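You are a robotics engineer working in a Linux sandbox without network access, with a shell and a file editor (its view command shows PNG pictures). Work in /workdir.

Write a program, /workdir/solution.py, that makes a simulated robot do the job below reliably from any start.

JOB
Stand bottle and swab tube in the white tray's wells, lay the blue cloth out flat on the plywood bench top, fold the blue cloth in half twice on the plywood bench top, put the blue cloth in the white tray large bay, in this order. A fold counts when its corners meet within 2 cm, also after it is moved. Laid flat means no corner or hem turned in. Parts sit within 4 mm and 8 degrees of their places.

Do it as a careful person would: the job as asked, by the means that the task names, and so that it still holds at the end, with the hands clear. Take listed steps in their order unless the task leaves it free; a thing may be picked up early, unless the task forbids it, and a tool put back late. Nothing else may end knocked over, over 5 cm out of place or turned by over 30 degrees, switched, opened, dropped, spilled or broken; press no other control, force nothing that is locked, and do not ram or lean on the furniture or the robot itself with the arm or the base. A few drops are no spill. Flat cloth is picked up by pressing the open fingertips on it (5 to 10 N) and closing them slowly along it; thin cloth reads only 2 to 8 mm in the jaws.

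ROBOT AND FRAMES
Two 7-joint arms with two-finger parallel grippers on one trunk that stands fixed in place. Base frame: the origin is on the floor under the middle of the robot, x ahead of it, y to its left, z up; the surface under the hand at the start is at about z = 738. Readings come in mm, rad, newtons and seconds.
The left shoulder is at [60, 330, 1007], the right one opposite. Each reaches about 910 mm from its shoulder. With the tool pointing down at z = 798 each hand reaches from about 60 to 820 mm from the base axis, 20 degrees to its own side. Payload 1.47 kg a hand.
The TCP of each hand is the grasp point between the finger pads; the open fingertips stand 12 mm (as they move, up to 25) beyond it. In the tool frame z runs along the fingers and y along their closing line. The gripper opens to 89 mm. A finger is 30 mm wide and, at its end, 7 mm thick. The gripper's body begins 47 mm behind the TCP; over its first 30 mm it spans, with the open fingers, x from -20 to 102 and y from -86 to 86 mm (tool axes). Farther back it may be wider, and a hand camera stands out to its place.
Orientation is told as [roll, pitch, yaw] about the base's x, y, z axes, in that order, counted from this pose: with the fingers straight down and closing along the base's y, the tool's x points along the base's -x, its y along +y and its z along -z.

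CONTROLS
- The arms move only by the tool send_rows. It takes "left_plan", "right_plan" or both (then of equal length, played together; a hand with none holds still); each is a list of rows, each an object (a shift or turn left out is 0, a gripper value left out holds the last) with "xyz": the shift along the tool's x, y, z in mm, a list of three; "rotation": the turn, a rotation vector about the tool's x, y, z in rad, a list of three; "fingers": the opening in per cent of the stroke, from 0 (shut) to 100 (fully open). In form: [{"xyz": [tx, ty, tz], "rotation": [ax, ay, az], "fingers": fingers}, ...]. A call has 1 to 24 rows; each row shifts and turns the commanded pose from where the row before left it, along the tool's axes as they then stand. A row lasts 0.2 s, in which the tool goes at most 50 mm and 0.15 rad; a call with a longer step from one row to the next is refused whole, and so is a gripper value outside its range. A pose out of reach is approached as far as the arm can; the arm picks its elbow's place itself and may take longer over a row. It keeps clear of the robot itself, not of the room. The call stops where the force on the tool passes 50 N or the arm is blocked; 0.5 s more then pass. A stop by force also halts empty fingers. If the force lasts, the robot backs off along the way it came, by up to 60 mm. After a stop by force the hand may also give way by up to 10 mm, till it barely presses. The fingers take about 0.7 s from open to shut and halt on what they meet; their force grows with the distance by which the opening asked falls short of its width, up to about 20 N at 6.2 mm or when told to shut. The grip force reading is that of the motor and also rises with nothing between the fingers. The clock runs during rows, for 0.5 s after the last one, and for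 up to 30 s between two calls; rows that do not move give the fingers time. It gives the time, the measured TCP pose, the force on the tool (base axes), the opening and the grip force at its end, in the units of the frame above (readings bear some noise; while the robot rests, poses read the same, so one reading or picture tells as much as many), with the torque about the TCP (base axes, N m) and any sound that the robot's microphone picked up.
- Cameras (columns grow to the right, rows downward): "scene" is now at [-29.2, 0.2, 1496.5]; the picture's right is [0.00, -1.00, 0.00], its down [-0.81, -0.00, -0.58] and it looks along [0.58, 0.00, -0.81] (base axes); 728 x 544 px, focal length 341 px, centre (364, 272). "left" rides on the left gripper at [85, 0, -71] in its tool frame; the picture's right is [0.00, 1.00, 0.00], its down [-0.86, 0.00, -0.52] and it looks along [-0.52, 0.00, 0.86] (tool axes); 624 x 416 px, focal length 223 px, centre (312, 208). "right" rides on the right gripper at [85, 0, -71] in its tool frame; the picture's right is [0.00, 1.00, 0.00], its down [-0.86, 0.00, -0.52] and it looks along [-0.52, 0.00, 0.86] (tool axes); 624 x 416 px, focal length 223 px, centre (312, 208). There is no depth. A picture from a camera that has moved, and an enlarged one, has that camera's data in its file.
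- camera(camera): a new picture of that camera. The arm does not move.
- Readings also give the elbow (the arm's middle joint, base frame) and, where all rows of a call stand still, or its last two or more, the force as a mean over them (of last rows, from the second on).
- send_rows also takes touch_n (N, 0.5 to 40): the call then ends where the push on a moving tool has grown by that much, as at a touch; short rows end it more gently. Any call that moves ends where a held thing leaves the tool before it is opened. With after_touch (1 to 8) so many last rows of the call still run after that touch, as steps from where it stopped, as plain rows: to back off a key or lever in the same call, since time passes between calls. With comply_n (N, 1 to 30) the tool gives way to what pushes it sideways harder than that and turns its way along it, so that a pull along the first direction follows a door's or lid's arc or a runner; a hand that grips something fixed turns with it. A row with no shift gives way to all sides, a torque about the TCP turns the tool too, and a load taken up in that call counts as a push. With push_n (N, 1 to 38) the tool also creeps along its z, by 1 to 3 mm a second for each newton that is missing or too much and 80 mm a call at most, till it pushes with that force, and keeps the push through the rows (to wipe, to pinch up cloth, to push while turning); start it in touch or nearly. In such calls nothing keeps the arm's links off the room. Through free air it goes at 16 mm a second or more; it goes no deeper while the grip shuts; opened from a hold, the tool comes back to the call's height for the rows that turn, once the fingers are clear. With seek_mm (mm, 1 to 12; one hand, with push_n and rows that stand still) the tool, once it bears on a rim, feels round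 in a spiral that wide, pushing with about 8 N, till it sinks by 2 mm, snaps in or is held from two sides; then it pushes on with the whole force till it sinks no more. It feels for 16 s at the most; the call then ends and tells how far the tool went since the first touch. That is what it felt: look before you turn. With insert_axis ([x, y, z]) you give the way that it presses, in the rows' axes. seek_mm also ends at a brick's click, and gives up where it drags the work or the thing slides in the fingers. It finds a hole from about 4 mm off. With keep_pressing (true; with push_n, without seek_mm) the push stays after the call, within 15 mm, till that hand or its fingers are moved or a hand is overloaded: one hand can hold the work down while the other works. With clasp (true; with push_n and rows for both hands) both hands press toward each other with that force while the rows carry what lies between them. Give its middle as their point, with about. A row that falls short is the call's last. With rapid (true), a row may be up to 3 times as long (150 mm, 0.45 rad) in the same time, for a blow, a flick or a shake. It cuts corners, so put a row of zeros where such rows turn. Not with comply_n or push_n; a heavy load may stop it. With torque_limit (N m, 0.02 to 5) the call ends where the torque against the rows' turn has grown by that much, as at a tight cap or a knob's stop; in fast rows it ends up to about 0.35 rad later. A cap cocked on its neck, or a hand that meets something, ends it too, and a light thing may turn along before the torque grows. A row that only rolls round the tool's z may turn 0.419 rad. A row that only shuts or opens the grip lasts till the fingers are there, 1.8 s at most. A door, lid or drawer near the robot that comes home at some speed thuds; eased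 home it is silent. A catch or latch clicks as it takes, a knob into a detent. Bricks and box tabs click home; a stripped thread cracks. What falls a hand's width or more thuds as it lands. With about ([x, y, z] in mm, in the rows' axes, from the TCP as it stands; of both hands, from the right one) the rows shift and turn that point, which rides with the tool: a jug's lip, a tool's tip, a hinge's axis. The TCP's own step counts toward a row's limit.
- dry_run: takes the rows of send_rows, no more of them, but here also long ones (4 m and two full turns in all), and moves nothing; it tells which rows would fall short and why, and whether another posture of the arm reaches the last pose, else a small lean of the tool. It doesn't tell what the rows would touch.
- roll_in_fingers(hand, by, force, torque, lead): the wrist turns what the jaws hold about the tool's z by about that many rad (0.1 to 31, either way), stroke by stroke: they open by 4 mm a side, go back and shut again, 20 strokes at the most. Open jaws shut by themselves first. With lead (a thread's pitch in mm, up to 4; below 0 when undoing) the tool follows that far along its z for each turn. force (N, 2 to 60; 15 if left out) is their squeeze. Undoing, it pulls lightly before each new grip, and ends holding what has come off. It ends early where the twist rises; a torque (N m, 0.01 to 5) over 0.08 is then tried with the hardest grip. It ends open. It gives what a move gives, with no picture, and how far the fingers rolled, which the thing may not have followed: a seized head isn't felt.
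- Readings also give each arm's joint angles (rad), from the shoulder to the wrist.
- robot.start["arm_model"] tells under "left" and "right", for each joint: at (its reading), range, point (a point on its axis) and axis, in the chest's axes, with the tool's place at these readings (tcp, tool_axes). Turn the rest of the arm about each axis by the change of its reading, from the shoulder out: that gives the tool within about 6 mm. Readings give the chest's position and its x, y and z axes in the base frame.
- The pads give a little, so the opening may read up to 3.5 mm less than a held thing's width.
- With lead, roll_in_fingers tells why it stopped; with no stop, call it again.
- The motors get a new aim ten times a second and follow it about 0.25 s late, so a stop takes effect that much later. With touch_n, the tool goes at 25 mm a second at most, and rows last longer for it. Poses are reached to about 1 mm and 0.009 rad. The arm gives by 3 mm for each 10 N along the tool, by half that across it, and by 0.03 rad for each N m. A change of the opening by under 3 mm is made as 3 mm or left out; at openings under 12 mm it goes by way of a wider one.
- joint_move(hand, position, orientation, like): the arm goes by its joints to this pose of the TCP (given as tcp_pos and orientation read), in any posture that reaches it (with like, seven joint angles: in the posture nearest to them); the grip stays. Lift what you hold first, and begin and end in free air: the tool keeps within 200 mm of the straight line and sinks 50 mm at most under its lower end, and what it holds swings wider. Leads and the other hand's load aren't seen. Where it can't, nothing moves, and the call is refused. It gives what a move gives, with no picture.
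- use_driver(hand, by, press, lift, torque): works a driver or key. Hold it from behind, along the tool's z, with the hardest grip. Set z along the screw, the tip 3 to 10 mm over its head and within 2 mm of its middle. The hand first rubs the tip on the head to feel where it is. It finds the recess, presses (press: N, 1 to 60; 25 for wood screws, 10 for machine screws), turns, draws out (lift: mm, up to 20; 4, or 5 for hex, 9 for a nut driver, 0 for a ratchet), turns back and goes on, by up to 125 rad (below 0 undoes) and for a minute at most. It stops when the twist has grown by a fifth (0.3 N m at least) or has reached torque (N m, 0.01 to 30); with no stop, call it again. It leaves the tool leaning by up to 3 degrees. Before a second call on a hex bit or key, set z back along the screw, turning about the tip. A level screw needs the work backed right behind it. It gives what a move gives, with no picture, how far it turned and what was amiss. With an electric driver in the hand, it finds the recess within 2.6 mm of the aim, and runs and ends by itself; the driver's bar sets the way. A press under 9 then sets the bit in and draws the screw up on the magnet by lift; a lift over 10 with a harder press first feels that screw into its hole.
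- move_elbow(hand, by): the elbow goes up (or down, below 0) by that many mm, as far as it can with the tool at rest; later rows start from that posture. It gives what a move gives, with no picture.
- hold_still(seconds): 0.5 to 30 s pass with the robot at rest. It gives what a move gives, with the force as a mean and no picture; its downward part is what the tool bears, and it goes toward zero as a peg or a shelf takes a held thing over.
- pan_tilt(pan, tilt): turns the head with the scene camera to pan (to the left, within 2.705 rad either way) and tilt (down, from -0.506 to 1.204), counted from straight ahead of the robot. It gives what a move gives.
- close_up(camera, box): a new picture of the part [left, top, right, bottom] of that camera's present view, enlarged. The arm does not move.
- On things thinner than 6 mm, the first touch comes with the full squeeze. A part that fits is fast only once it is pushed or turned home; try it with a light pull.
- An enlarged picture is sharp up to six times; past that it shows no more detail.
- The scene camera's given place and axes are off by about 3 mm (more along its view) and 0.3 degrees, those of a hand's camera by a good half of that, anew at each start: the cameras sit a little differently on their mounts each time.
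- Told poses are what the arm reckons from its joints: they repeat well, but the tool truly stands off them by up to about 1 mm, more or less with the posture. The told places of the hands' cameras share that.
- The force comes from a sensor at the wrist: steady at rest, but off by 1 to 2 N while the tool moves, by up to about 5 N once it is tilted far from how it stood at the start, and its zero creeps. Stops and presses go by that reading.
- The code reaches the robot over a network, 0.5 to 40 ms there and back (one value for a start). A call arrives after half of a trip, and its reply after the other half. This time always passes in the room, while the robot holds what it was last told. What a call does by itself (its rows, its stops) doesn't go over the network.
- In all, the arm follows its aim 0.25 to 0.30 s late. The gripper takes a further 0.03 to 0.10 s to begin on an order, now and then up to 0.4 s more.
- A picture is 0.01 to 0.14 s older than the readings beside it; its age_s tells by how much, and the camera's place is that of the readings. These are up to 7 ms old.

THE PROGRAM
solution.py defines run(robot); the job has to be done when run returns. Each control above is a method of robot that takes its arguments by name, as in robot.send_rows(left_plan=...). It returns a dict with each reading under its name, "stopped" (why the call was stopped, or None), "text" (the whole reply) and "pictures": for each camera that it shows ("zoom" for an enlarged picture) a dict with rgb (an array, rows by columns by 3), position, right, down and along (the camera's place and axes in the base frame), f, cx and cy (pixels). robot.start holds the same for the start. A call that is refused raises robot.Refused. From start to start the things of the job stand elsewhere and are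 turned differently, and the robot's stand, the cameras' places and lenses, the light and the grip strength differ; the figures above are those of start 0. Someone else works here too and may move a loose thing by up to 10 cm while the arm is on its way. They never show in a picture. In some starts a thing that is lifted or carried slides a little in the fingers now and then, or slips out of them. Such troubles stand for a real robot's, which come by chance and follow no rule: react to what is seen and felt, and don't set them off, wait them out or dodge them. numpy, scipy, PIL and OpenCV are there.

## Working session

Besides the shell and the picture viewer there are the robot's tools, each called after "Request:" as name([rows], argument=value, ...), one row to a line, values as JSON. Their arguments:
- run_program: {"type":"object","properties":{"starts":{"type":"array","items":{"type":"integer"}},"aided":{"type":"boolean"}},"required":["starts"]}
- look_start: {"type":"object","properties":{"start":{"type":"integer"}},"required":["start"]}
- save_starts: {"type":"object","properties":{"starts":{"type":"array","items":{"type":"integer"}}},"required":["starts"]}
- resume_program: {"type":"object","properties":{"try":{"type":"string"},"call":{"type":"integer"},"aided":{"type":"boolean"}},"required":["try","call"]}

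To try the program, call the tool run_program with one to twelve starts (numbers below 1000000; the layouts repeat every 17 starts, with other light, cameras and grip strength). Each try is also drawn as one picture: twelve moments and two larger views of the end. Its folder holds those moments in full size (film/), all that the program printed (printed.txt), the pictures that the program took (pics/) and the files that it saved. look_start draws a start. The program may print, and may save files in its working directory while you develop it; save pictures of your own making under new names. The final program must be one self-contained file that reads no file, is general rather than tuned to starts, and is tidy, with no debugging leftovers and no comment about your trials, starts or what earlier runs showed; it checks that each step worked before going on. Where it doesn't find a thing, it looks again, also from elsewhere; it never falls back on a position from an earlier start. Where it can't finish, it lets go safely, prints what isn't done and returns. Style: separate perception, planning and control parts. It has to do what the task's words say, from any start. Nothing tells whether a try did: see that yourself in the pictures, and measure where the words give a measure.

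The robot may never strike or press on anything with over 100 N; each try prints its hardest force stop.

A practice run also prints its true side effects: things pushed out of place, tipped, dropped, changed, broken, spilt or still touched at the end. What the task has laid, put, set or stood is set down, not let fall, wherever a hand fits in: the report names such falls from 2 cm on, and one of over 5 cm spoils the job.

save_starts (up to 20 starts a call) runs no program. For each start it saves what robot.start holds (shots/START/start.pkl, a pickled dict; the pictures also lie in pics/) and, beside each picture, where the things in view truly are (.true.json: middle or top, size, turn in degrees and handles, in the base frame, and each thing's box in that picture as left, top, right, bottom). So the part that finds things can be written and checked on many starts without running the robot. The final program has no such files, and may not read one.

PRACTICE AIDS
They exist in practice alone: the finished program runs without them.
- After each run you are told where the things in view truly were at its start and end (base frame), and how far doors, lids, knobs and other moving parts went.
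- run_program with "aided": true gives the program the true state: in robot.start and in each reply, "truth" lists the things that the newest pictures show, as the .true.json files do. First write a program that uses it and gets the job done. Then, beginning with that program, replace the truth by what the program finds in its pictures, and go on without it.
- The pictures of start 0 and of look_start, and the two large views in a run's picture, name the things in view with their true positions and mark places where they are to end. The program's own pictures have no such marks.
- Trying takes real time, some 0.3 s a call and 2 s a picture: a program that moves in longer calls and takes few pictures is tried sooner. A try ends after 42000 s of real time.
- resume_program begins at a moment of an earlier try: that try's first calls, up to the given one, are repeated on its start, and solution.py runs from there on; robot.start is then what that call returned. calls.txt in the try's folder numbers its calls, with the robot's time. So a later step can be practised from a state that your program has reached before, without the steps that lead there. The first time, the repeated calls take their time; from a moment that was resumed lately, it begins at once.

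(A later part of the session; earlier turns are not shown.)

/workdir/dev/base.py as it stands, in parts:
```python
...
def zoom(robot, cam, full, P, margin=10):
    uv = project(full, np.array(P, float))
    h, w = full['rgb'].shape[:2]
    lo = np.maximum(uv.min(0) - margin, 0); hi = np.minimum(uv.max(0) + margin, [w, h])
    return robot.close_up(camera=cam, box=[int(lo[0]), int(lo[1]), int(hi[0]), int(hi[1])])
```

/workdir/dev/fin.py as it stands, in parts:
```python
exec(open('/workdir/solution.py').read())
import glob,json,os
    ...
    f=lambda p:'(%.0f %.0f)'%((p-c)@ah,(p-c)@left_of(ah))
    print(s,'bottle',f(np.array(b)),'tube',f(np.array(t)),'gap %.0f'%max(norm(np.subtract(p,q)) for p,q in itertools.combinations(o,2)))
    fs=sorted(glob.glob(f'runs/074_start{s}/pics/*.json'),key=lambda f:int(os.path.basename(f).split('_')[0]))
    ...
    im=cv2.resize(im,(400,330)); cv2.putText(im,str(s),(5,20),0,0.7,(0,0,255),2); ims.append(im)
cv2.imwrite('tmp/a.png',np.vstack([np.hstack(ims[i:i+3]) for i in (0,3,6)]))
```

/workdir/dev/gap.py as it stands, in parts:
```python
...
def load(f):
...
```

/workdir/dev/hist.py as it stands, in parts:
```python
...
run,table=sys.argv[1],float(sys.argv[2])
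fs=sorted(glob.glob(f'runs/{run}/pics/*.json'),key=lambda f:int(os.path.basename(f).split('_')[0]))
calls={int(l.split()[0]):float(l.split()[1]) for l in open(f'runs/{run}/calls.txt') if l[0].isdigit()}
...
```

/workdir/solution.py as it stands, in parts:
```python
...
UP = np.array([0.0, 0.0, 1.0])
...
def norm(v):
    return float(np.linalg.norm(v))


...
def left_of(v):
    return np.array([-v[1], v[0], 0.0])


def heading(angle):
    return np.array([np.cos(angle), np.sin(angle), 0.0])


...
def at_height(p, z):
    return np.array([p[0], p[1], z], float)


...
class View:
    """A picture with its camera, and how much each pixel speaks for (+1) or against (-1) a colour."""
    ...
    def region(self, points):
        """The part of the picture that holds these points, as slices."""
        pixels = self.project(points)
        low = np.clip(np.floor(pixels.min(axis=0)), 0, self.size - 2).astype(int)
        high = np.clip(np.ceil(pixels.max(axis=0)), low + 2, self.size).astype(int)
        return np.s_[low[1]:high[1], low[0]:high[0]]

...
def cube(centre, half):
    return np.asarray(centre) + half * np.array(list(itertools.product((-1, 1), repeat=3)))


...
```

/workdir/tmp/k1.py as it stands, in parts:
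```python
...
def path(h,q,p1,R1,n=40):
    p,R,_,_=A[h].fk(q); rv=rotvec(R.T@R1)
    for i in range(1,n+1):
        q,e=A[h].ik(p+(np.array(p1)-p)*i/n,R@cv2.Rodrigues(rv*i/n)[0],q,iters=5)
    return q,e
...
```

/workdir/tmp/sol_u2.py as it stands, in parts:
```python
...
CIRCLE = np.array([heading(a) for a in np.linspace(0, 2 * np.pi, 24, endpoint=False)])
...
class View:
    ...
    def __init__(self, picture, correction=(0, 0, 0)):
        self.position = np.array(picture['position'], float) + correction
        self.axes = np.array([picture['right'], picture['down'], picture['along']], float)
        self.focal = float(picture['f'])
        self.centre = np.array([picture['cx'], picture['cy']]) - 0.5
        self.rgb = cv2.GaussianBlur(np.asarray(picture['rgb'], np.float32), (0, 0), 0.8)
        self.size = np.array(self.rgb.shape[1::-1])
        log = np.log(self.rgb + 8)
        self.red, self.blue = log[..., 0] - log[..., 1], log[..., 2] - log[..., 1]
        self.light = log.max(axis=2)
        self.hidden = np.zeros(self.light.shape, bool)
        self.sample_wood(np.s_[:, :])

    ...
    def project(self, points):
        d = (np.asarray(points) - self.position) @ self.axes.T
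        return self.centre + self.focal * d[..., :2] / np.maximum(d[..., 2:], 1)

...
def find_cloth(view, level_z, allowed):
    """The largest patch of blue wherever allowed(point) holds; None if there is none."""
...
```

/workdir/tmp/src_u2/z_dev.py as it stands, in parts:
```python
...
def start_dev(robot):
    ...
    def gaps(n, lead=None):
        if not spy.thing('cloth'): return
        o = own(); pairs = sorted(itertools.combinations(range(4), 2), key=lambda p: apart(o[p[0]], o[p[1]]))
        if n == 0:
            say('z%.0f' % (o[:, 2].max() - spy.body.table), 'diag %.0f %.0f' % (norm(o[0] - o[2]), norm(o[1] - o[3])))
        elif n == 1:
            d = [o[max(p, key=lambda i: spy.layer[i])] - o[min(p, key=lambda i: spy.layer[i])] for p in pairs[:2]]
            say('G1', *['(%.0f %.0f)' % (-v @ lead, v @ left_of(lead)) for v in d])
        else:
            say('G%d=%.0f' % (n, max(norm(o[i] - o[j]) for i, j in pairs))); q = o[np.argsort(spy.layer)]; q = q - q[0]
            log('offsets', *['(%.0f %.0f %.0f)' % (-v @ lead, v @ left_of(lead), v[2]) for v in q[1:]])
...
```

```bash
cd /workdir && cat > dev/fin2.py <<'E'
exec(open('/workdir/solution.py').read())
import glob,json,os,sys
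def pics(run):
    return sorted(glob.glob(f'{run}/pics/*.json'),key=lambda f:int(os.path.basename(f).split('_')[0]))
def report(batch, END):
    ims=[]
    for s,(b,t,c,a,o) in END.items():
        ah=heading(np.radians(a+90)); c=np.r_[c,0]
        f=lambda p:'(%.0f %.0f)'%((p-c)@ah,(p-c)@left_of(ah))
        print(s,'bottle',f(np.array(b)),'tube',f(np.array(t)),'gap %.0f'%max(norm(np.subtract(p,q)) for p,q in itertools.combinations(o,2)))
        fs=pics(f'runs/{batch}_start{s}')
        j=json.load(open(fs[-1])); im=cv2.imread(fs[-1][:-4]+'png')
        try:
            v=View(dict(j,rgb=im[:,:,::-1])); r=v.region(cube(at_height(c,770),165)*[1,1,0.3]+UP*540); im=im[r]
        except Exception as e: print(e)
        im=cv2.resize(im,(400,330),interpolation=cv2.INTER_CUBIC); cv2.putText(im,str(s),(5,20),0,0.7,(0,0,255),2); ims.append(im)
    while len(ims)%4: ims.append(ims[0]*0)
    cv2.imwrite('tmp/a.png',np.vstack([np.hstack(ims[i:i+4]) for i in range(0,len(ims),4)]))
E
cat > tmp/f79.py <<'E'
exec(open('/workdir/dev/fin2.py').read())
report('079',{300:([630,407,805],[627,302,786],[519,358],-91,[[399.0, 290.0, 746.0], [398.0, 288.0, 749.0], [400.0, 280.0, 748.0], [404.0, 282.0, 747.0]]),
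301:([605,454,803],[605,349,784],[495,402],-90,[[379.0, 315.0, 747.0], [382.0, 316.0, 747.0], [384.0, 315.0, 746.0], [381.0, 314.0, 745.0]]),
302:([550,457,803],[568,350,783],[447,381],-79,[[340.0, 285.0, 744.0], [341.0, 285.0, 745.0], [335.0, 291.0, 742.0], [338.0, 283.0, 743.0]]),
303:([567,386,795],[565,279,776],[453,334],-90,[[347.0, 263.0, 736.0], [352.0, 260.0, 736.0], [346.0, 260.0, 738.0], [347.0, 259.0, 739.0]]),
304:([597,441,797],[589,332,778],[480,396],-94,[[357.0, 318.0, 739.0], [357.0, 325.0, 738.0], [360.0, 323.0, 738.0], [358.0, 319.0, 739.0]]),
305:([533,382,803],[542,277,784],[427,320],-85,[[309.0, 228.0, 744.0], [313.0, 226.0, 745.0], [313.0, 225.0, 746.0], [314.0, 225.0, 748.0]]),
306:([583,365,803],[585,257,783],[472,309],-89,[[356.0, 222.0, 750.0], [356.0, 221.0, 749.0], [352.0, 225.0, 743.0], [359.0, 221.0, 751.0]]),
307:([681,259,805],[669,156,786],[567,221],-96,[[439.0, 155.0, 748.0], [446.0, 155.0, 750.0], [437.0, 161.0, 747.0], [443.0, 156.0, 748.0]]),
308:([561,442,804],[567,340,785],[456,386],-87,[[343.0, 292.0, 749.0], [353.0, 288.0, 747.0], [356.0, 287.0, 748.0], [346.0, 286.0, 749.0]]),
309:([545,378,802],[535,272,782],[430,335],-96,[[305.0, 258.0, 745.0], [313.0, 262.0, 744.0], [314.0, 256.0, 745.0], [312.0, 255.0, 746.0]]),
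310:([677,429,796],[658,325,777],[558,396],-100,[[441.0, 336.0, 738.0], [443.0, 336.0, 741.0], [439.0, 340.0, 745.0], [442.0, 340.0, 737.0]]),
311:([611,366,806],[608,263,787],[503,319],-92,[[377.0, 232.0, 751.0], [381.0, 235.0, 749.0], [384.0, 232.0, 749.0], [379.0, 234.0, 750.0]])})
E
python tmp/f79.py; head -30 runs/079_start300/calls.txt
```

```text
300 bottle (110 51) tube (109 -54) gap 10
301 bottle (110 52) tube (110 -53) gap 5
302 bottle (116 55) tube (113 -54) gap 9
303 bottle (114 52) tube (112 -55) gap 6
304 bottle (114 53) tube (113 -56) gap 7
305 bottle (111 53) tube (111 -53) gap 7
306 bottle (112 54) tube (112 -54) gap 11
307 bottle (109 50) tube (108 -54) gap 11
308 bottle (108 50) tube (108 -52) gap 14
309 bottle (110 55) tube (111 -52) gap 9
310 bottle (111 53) tube (111 -53) gap 9
311 bottle (106 51) tube (107 -52) gap 7
1 4.1 s send_rows
2 4.1 s close_up
3 4.3 s camera
4 7.7 s send_rows
5 7.7 s close_up
6 8.9 s send_rows
7 11.0 s send_rows
8 12.8 s send_rows
9 15.5 s send_rows
10 19.9 s send_rows
11 19.9 s close_up
12 21.9 s send_rows
13 24.1 s send_rows
14 26.7 s send_rows
15 30.0 s send_rows
16 30.1 s close_up
17 30.2 s camera
18 30.3 s close_up
19 34.4 s joint_move
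20 36.2 s send_rows
21 36.2 s close_up
22 37.4 s send_rows
23 39.8 s send_rows
24 40.7 s send_rows
25 41.9 s send_rows
26 45.2 s send_rows
27 45.2 s close_up
28 46.2 s send_rows
29 48.7 s send_rows
30 50.1 s send_rows
```

View /workdir/tmp/a.png

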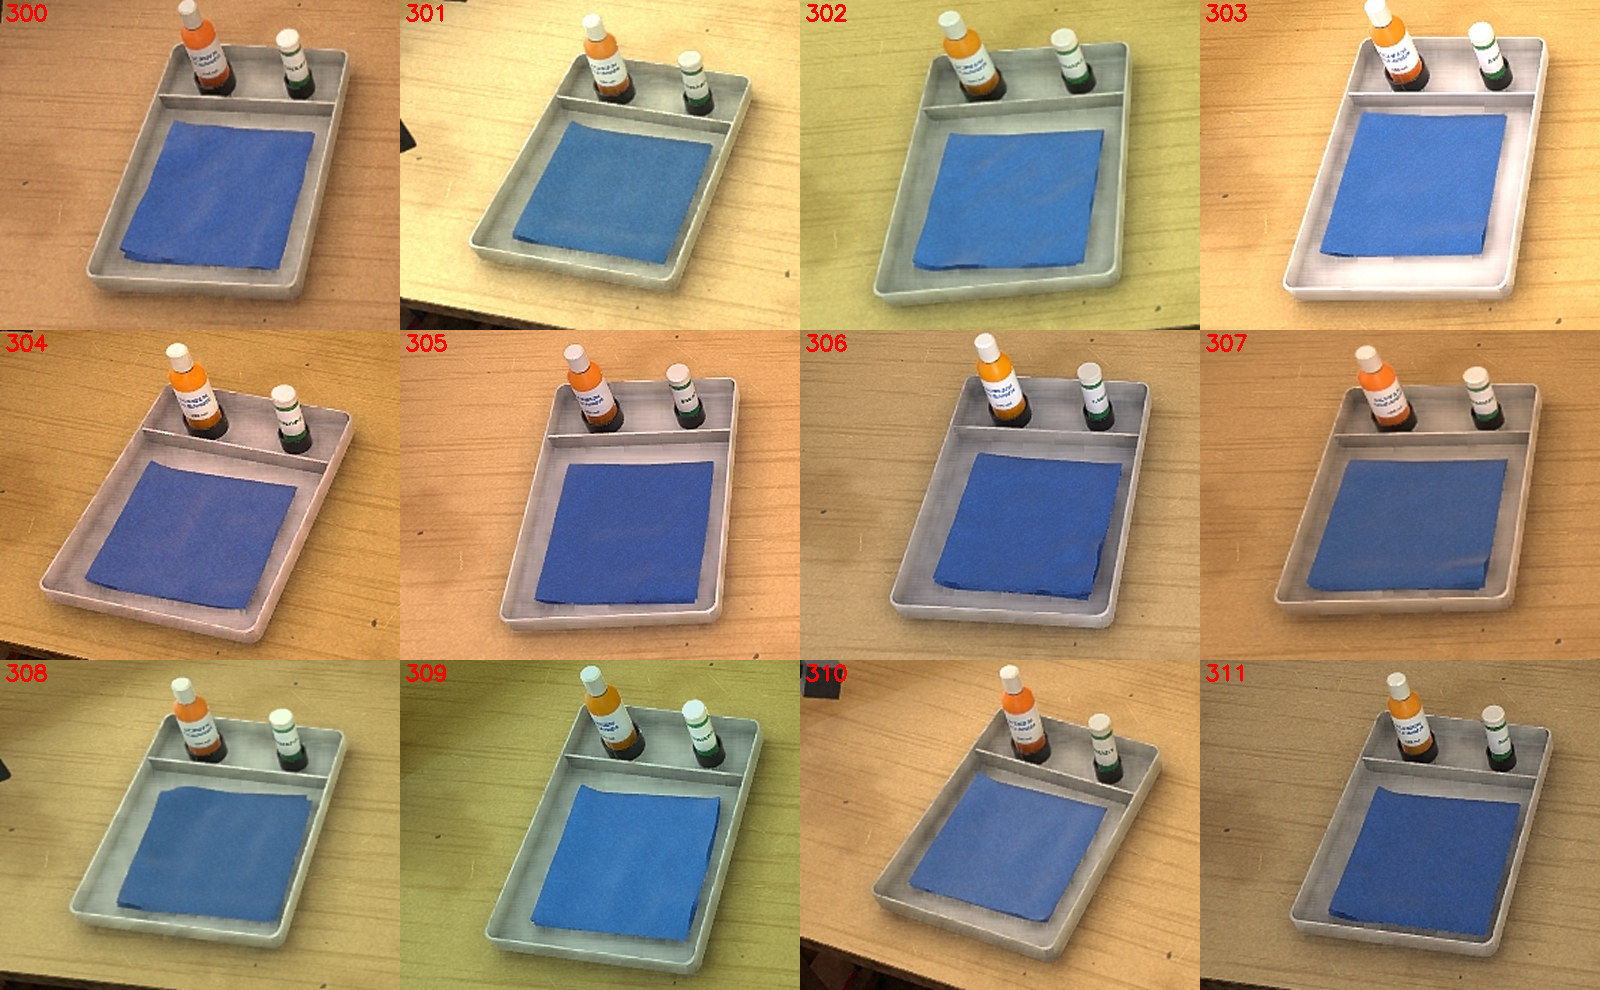

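```bash
cd /workdir && cat > dev/mid.py <<'E'
exec(open('/workdir/dev/fin2.py').read())
batch=sys.argv[1]; ims=[]
for run in sorted(glob.glob(f'runs/{batch}_start*')):
    if len(sys.argv)>2 and run[-3:] not in sys.argv[2:]: continue
    got=[]
    for f in reversed(pics(run)):
        j=json.load(open(f))
        if 'zoom' not in f or j['position'][2]<1400 or j['f']<640: continue
        im=cv2.imread(f[:-4]+'png'); v=View(dict(j,rgb=im[:,:,::-1]))
        c=find_cloth(v,740,lambda p:True)
        if c is None: continue
        got.append((c,v,im))
        if c.share>0.9: break
    for c,v,im in got[::-1][:2]:
        px=v.project(c.middle+CIRCLE*250); lo=np.clip(px.min(0),0,None).astype(int); hi=px.max(0).astype(int)
        k=cv2.resize(im[lo[1]:hi[1],lo[0]:hi[0]],(320,260),interpolation=cv2.INTER_AREA)
        cv2.putText(k,run[-3:]+' %.2f'%c.share,(5,20),0,0.6,(0,0,255),2); ims.append(k)
while len(ims)%6: ims.append(ims[0]*0)
cv2.imwrite('tmp/a.png',np.vstack([np.hstack(ims[i:i+6]) for i in range(0,len(ims),6)]))
E
python - <<'E'
import json,glob
print([(f.split('/')[-1],round(json.load(open(f))['f'])) for f in sorted(glob.glob('/workdir/runs/079_start300/pics/2*zoom.json'))])
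E
python dev/mid.py 079
```

```text
[('211_zoom.json', 560), ('212_zoom.json', 1013), ('235_zoom.json', 560), ('236_zoom.json', 938), ('273_zoom.json', 560), ('274_zoom.json', 946), ('276_zoom.json', 553), ('295_zoom.json', 560), ('296_zoom.json', 974), ('299_zoom.json', 546)]
```

View /workdir/tmp/a.png

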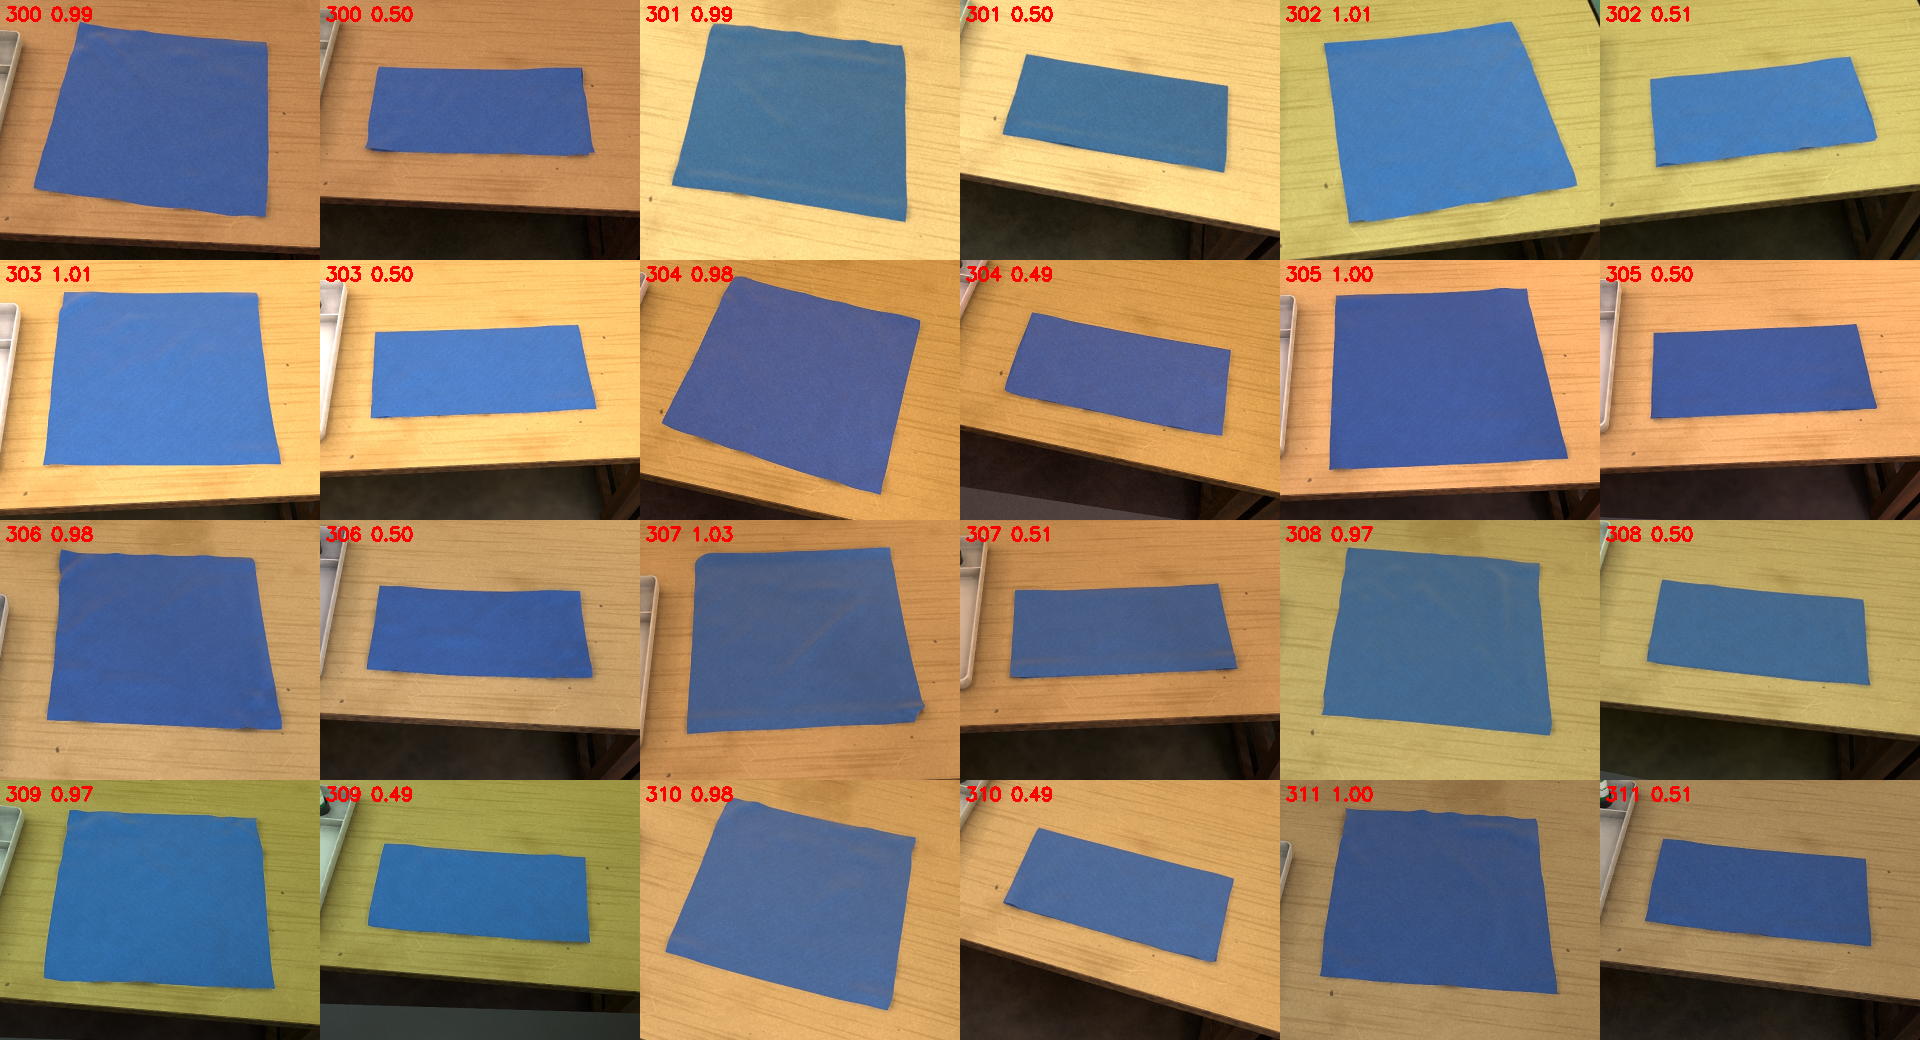

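```bash
cd /workdir && cat > dev/seqp.py <<'E'
exec(open('/workdir/dev/fin2.py').read())
run=sys.argv[1]; cols=int(sys.argv[2]); w=int(sys.argv[3]); lo_,hi_=map(int,sys.argv[4:6]) if len(sys.argv)>4 else (0,9999); ims=[]
for f in pics(run):
    n=int(os.path.basename(f).split('_')[0]); j=json.load(open(f))
    if not lo_<=n<=hi_ or 'zoom' not in f or j['position'][2]<1400 or j['f']<640: continue
    im=cv2.imread(f[:-4]+'png'); v=View(dict(j,rgb=im[:,:,::-1])); c=find_cloth(v,740,lambda p:True)
    if c is None: continue
    px=v.project(c.middle+CIRCLE*250); lo=np.clip(px.min(0),0,None).astype(int); hi=px.max(0).astype(int)
    k=cv2.resize(im[lo[1]:hi[1],lo[0]:hi[0]],(w,w*13//16),interpolation=cv2.INTER_AREA)
    cv2.putText(k,'%d %.2f'%(n,c.share),(5,16),0,0.5,(0,0,255),2); ims.append(k)
while len(ims)%cols: ims.append(ims[0]*0)
cv2.imwrite('tmp/a.png',np.vstack([np.hstack(ims[i:i+cols]) for i in range(0,len(ims),cols)]))
E
python dev/seqp.py runs/079_start307 7 280; ls runs/079_start307/pics/*.png | tail -40 | xargs -n1 basename | tr '\n' ' '
```

```text
514_left.png 518_zoom.png 519_zoom.png 521_zoom.png 522_zoom.png 536_zoom.png 537_zoom.png 538_zoom.png 539_zoom.png 541_zoom.png 542_scene.png 544_zoom.png 558_right.png 559_left.png 562_zoom.png 563_zoom.png 566_zoom.png 568_zoom.png 584_right.png 585_left.png 589_zoom.png 590_zoom.png 592_left.png 593_right.png 602_left.png 603_right.png 611_zoom.png 612_zoom.png 616_left.png 617_right.png 626_left.png 641_zoom.png 642_zoom.png 644_zoom.png 648_left.png 663_zoom.png 664_zoom.png 666_zoom.png 669_zoom.png 670_zoom.png 
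```

View /workdir/tmp/a.png

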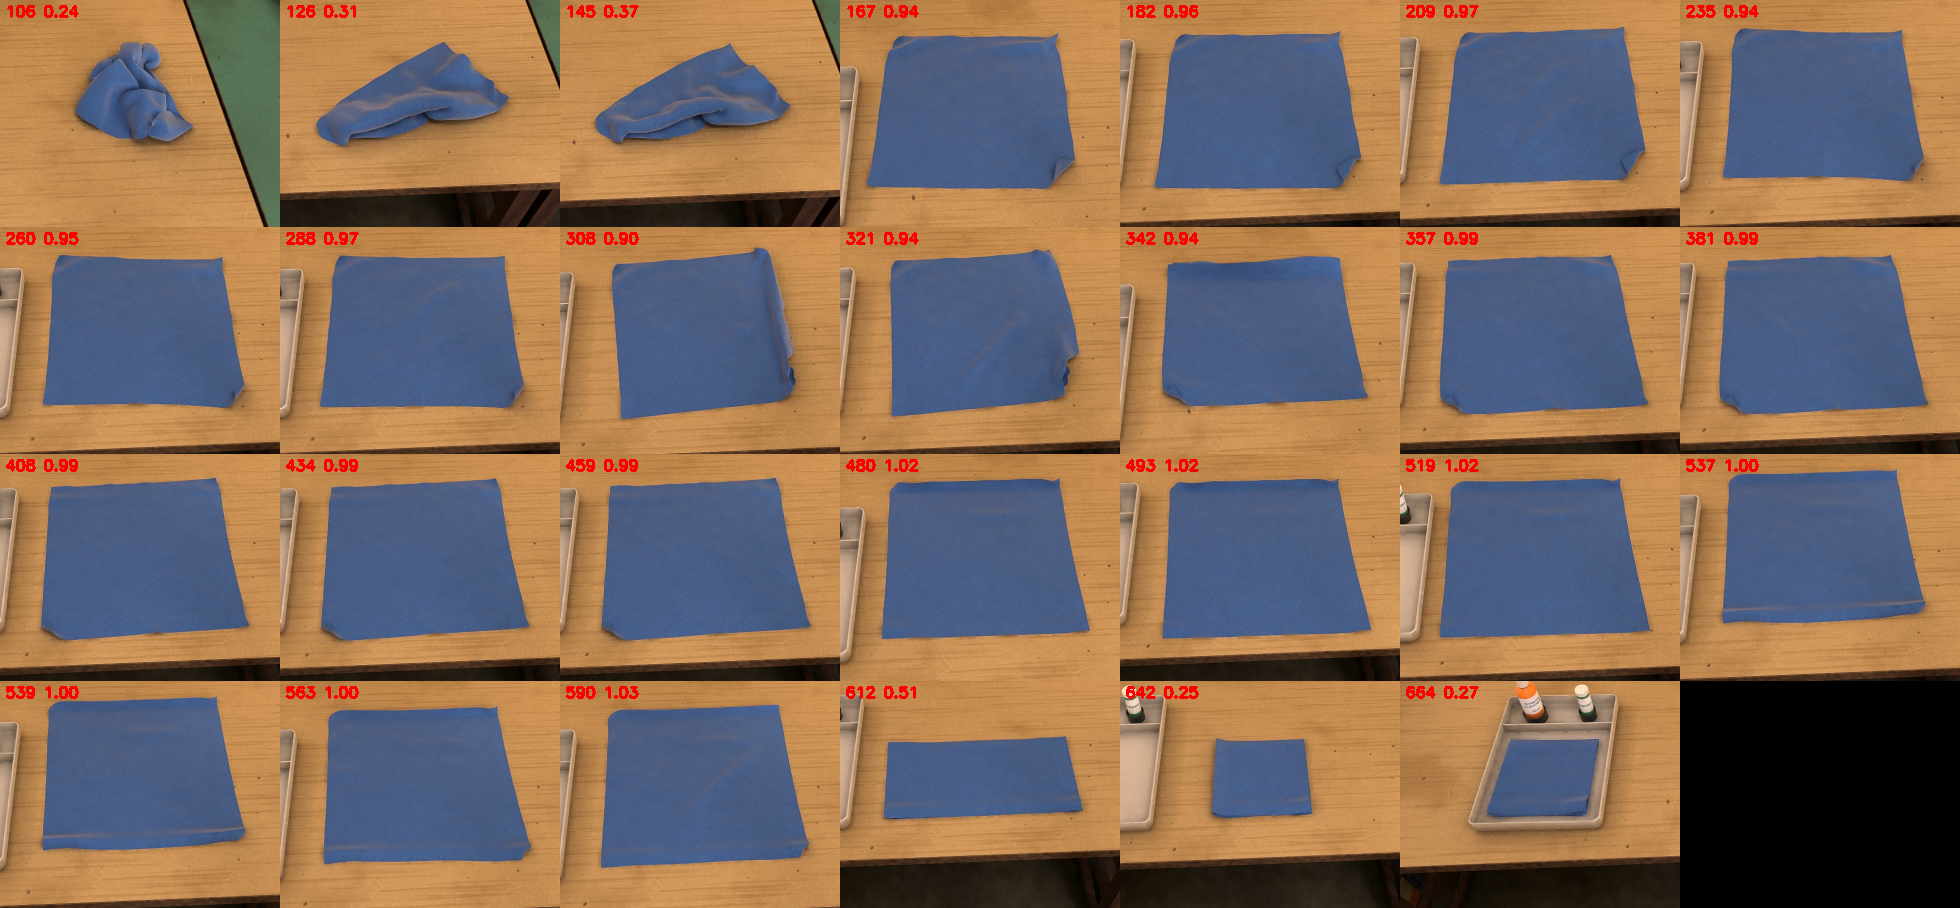

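```bash
cd /workdir && python - <<'E'
import cv2,numpy as np,glob
fs=['513_right','514_left','558_right','559_left','584_right','585_left','566_zoom','568_zoom','590_zoom']
ims=[]
for f in fs:
    im=cv2.imread('runs/079_start307/pics/%s.png'%f)
    if im is None: im=np.zeros((416,624,3),np.uint8)
    im=cv2.resize(im,(624,416)); cv2.putText(im,f,(5,16),0,0.5,(0,0,255),2); ims.append(im)
cv2.imwrite('tmp/a.png',np.vstack([np.hstack(ims[i:i+3]) for i in range(0,9,3)]))
E
```

```text
(no output)
```

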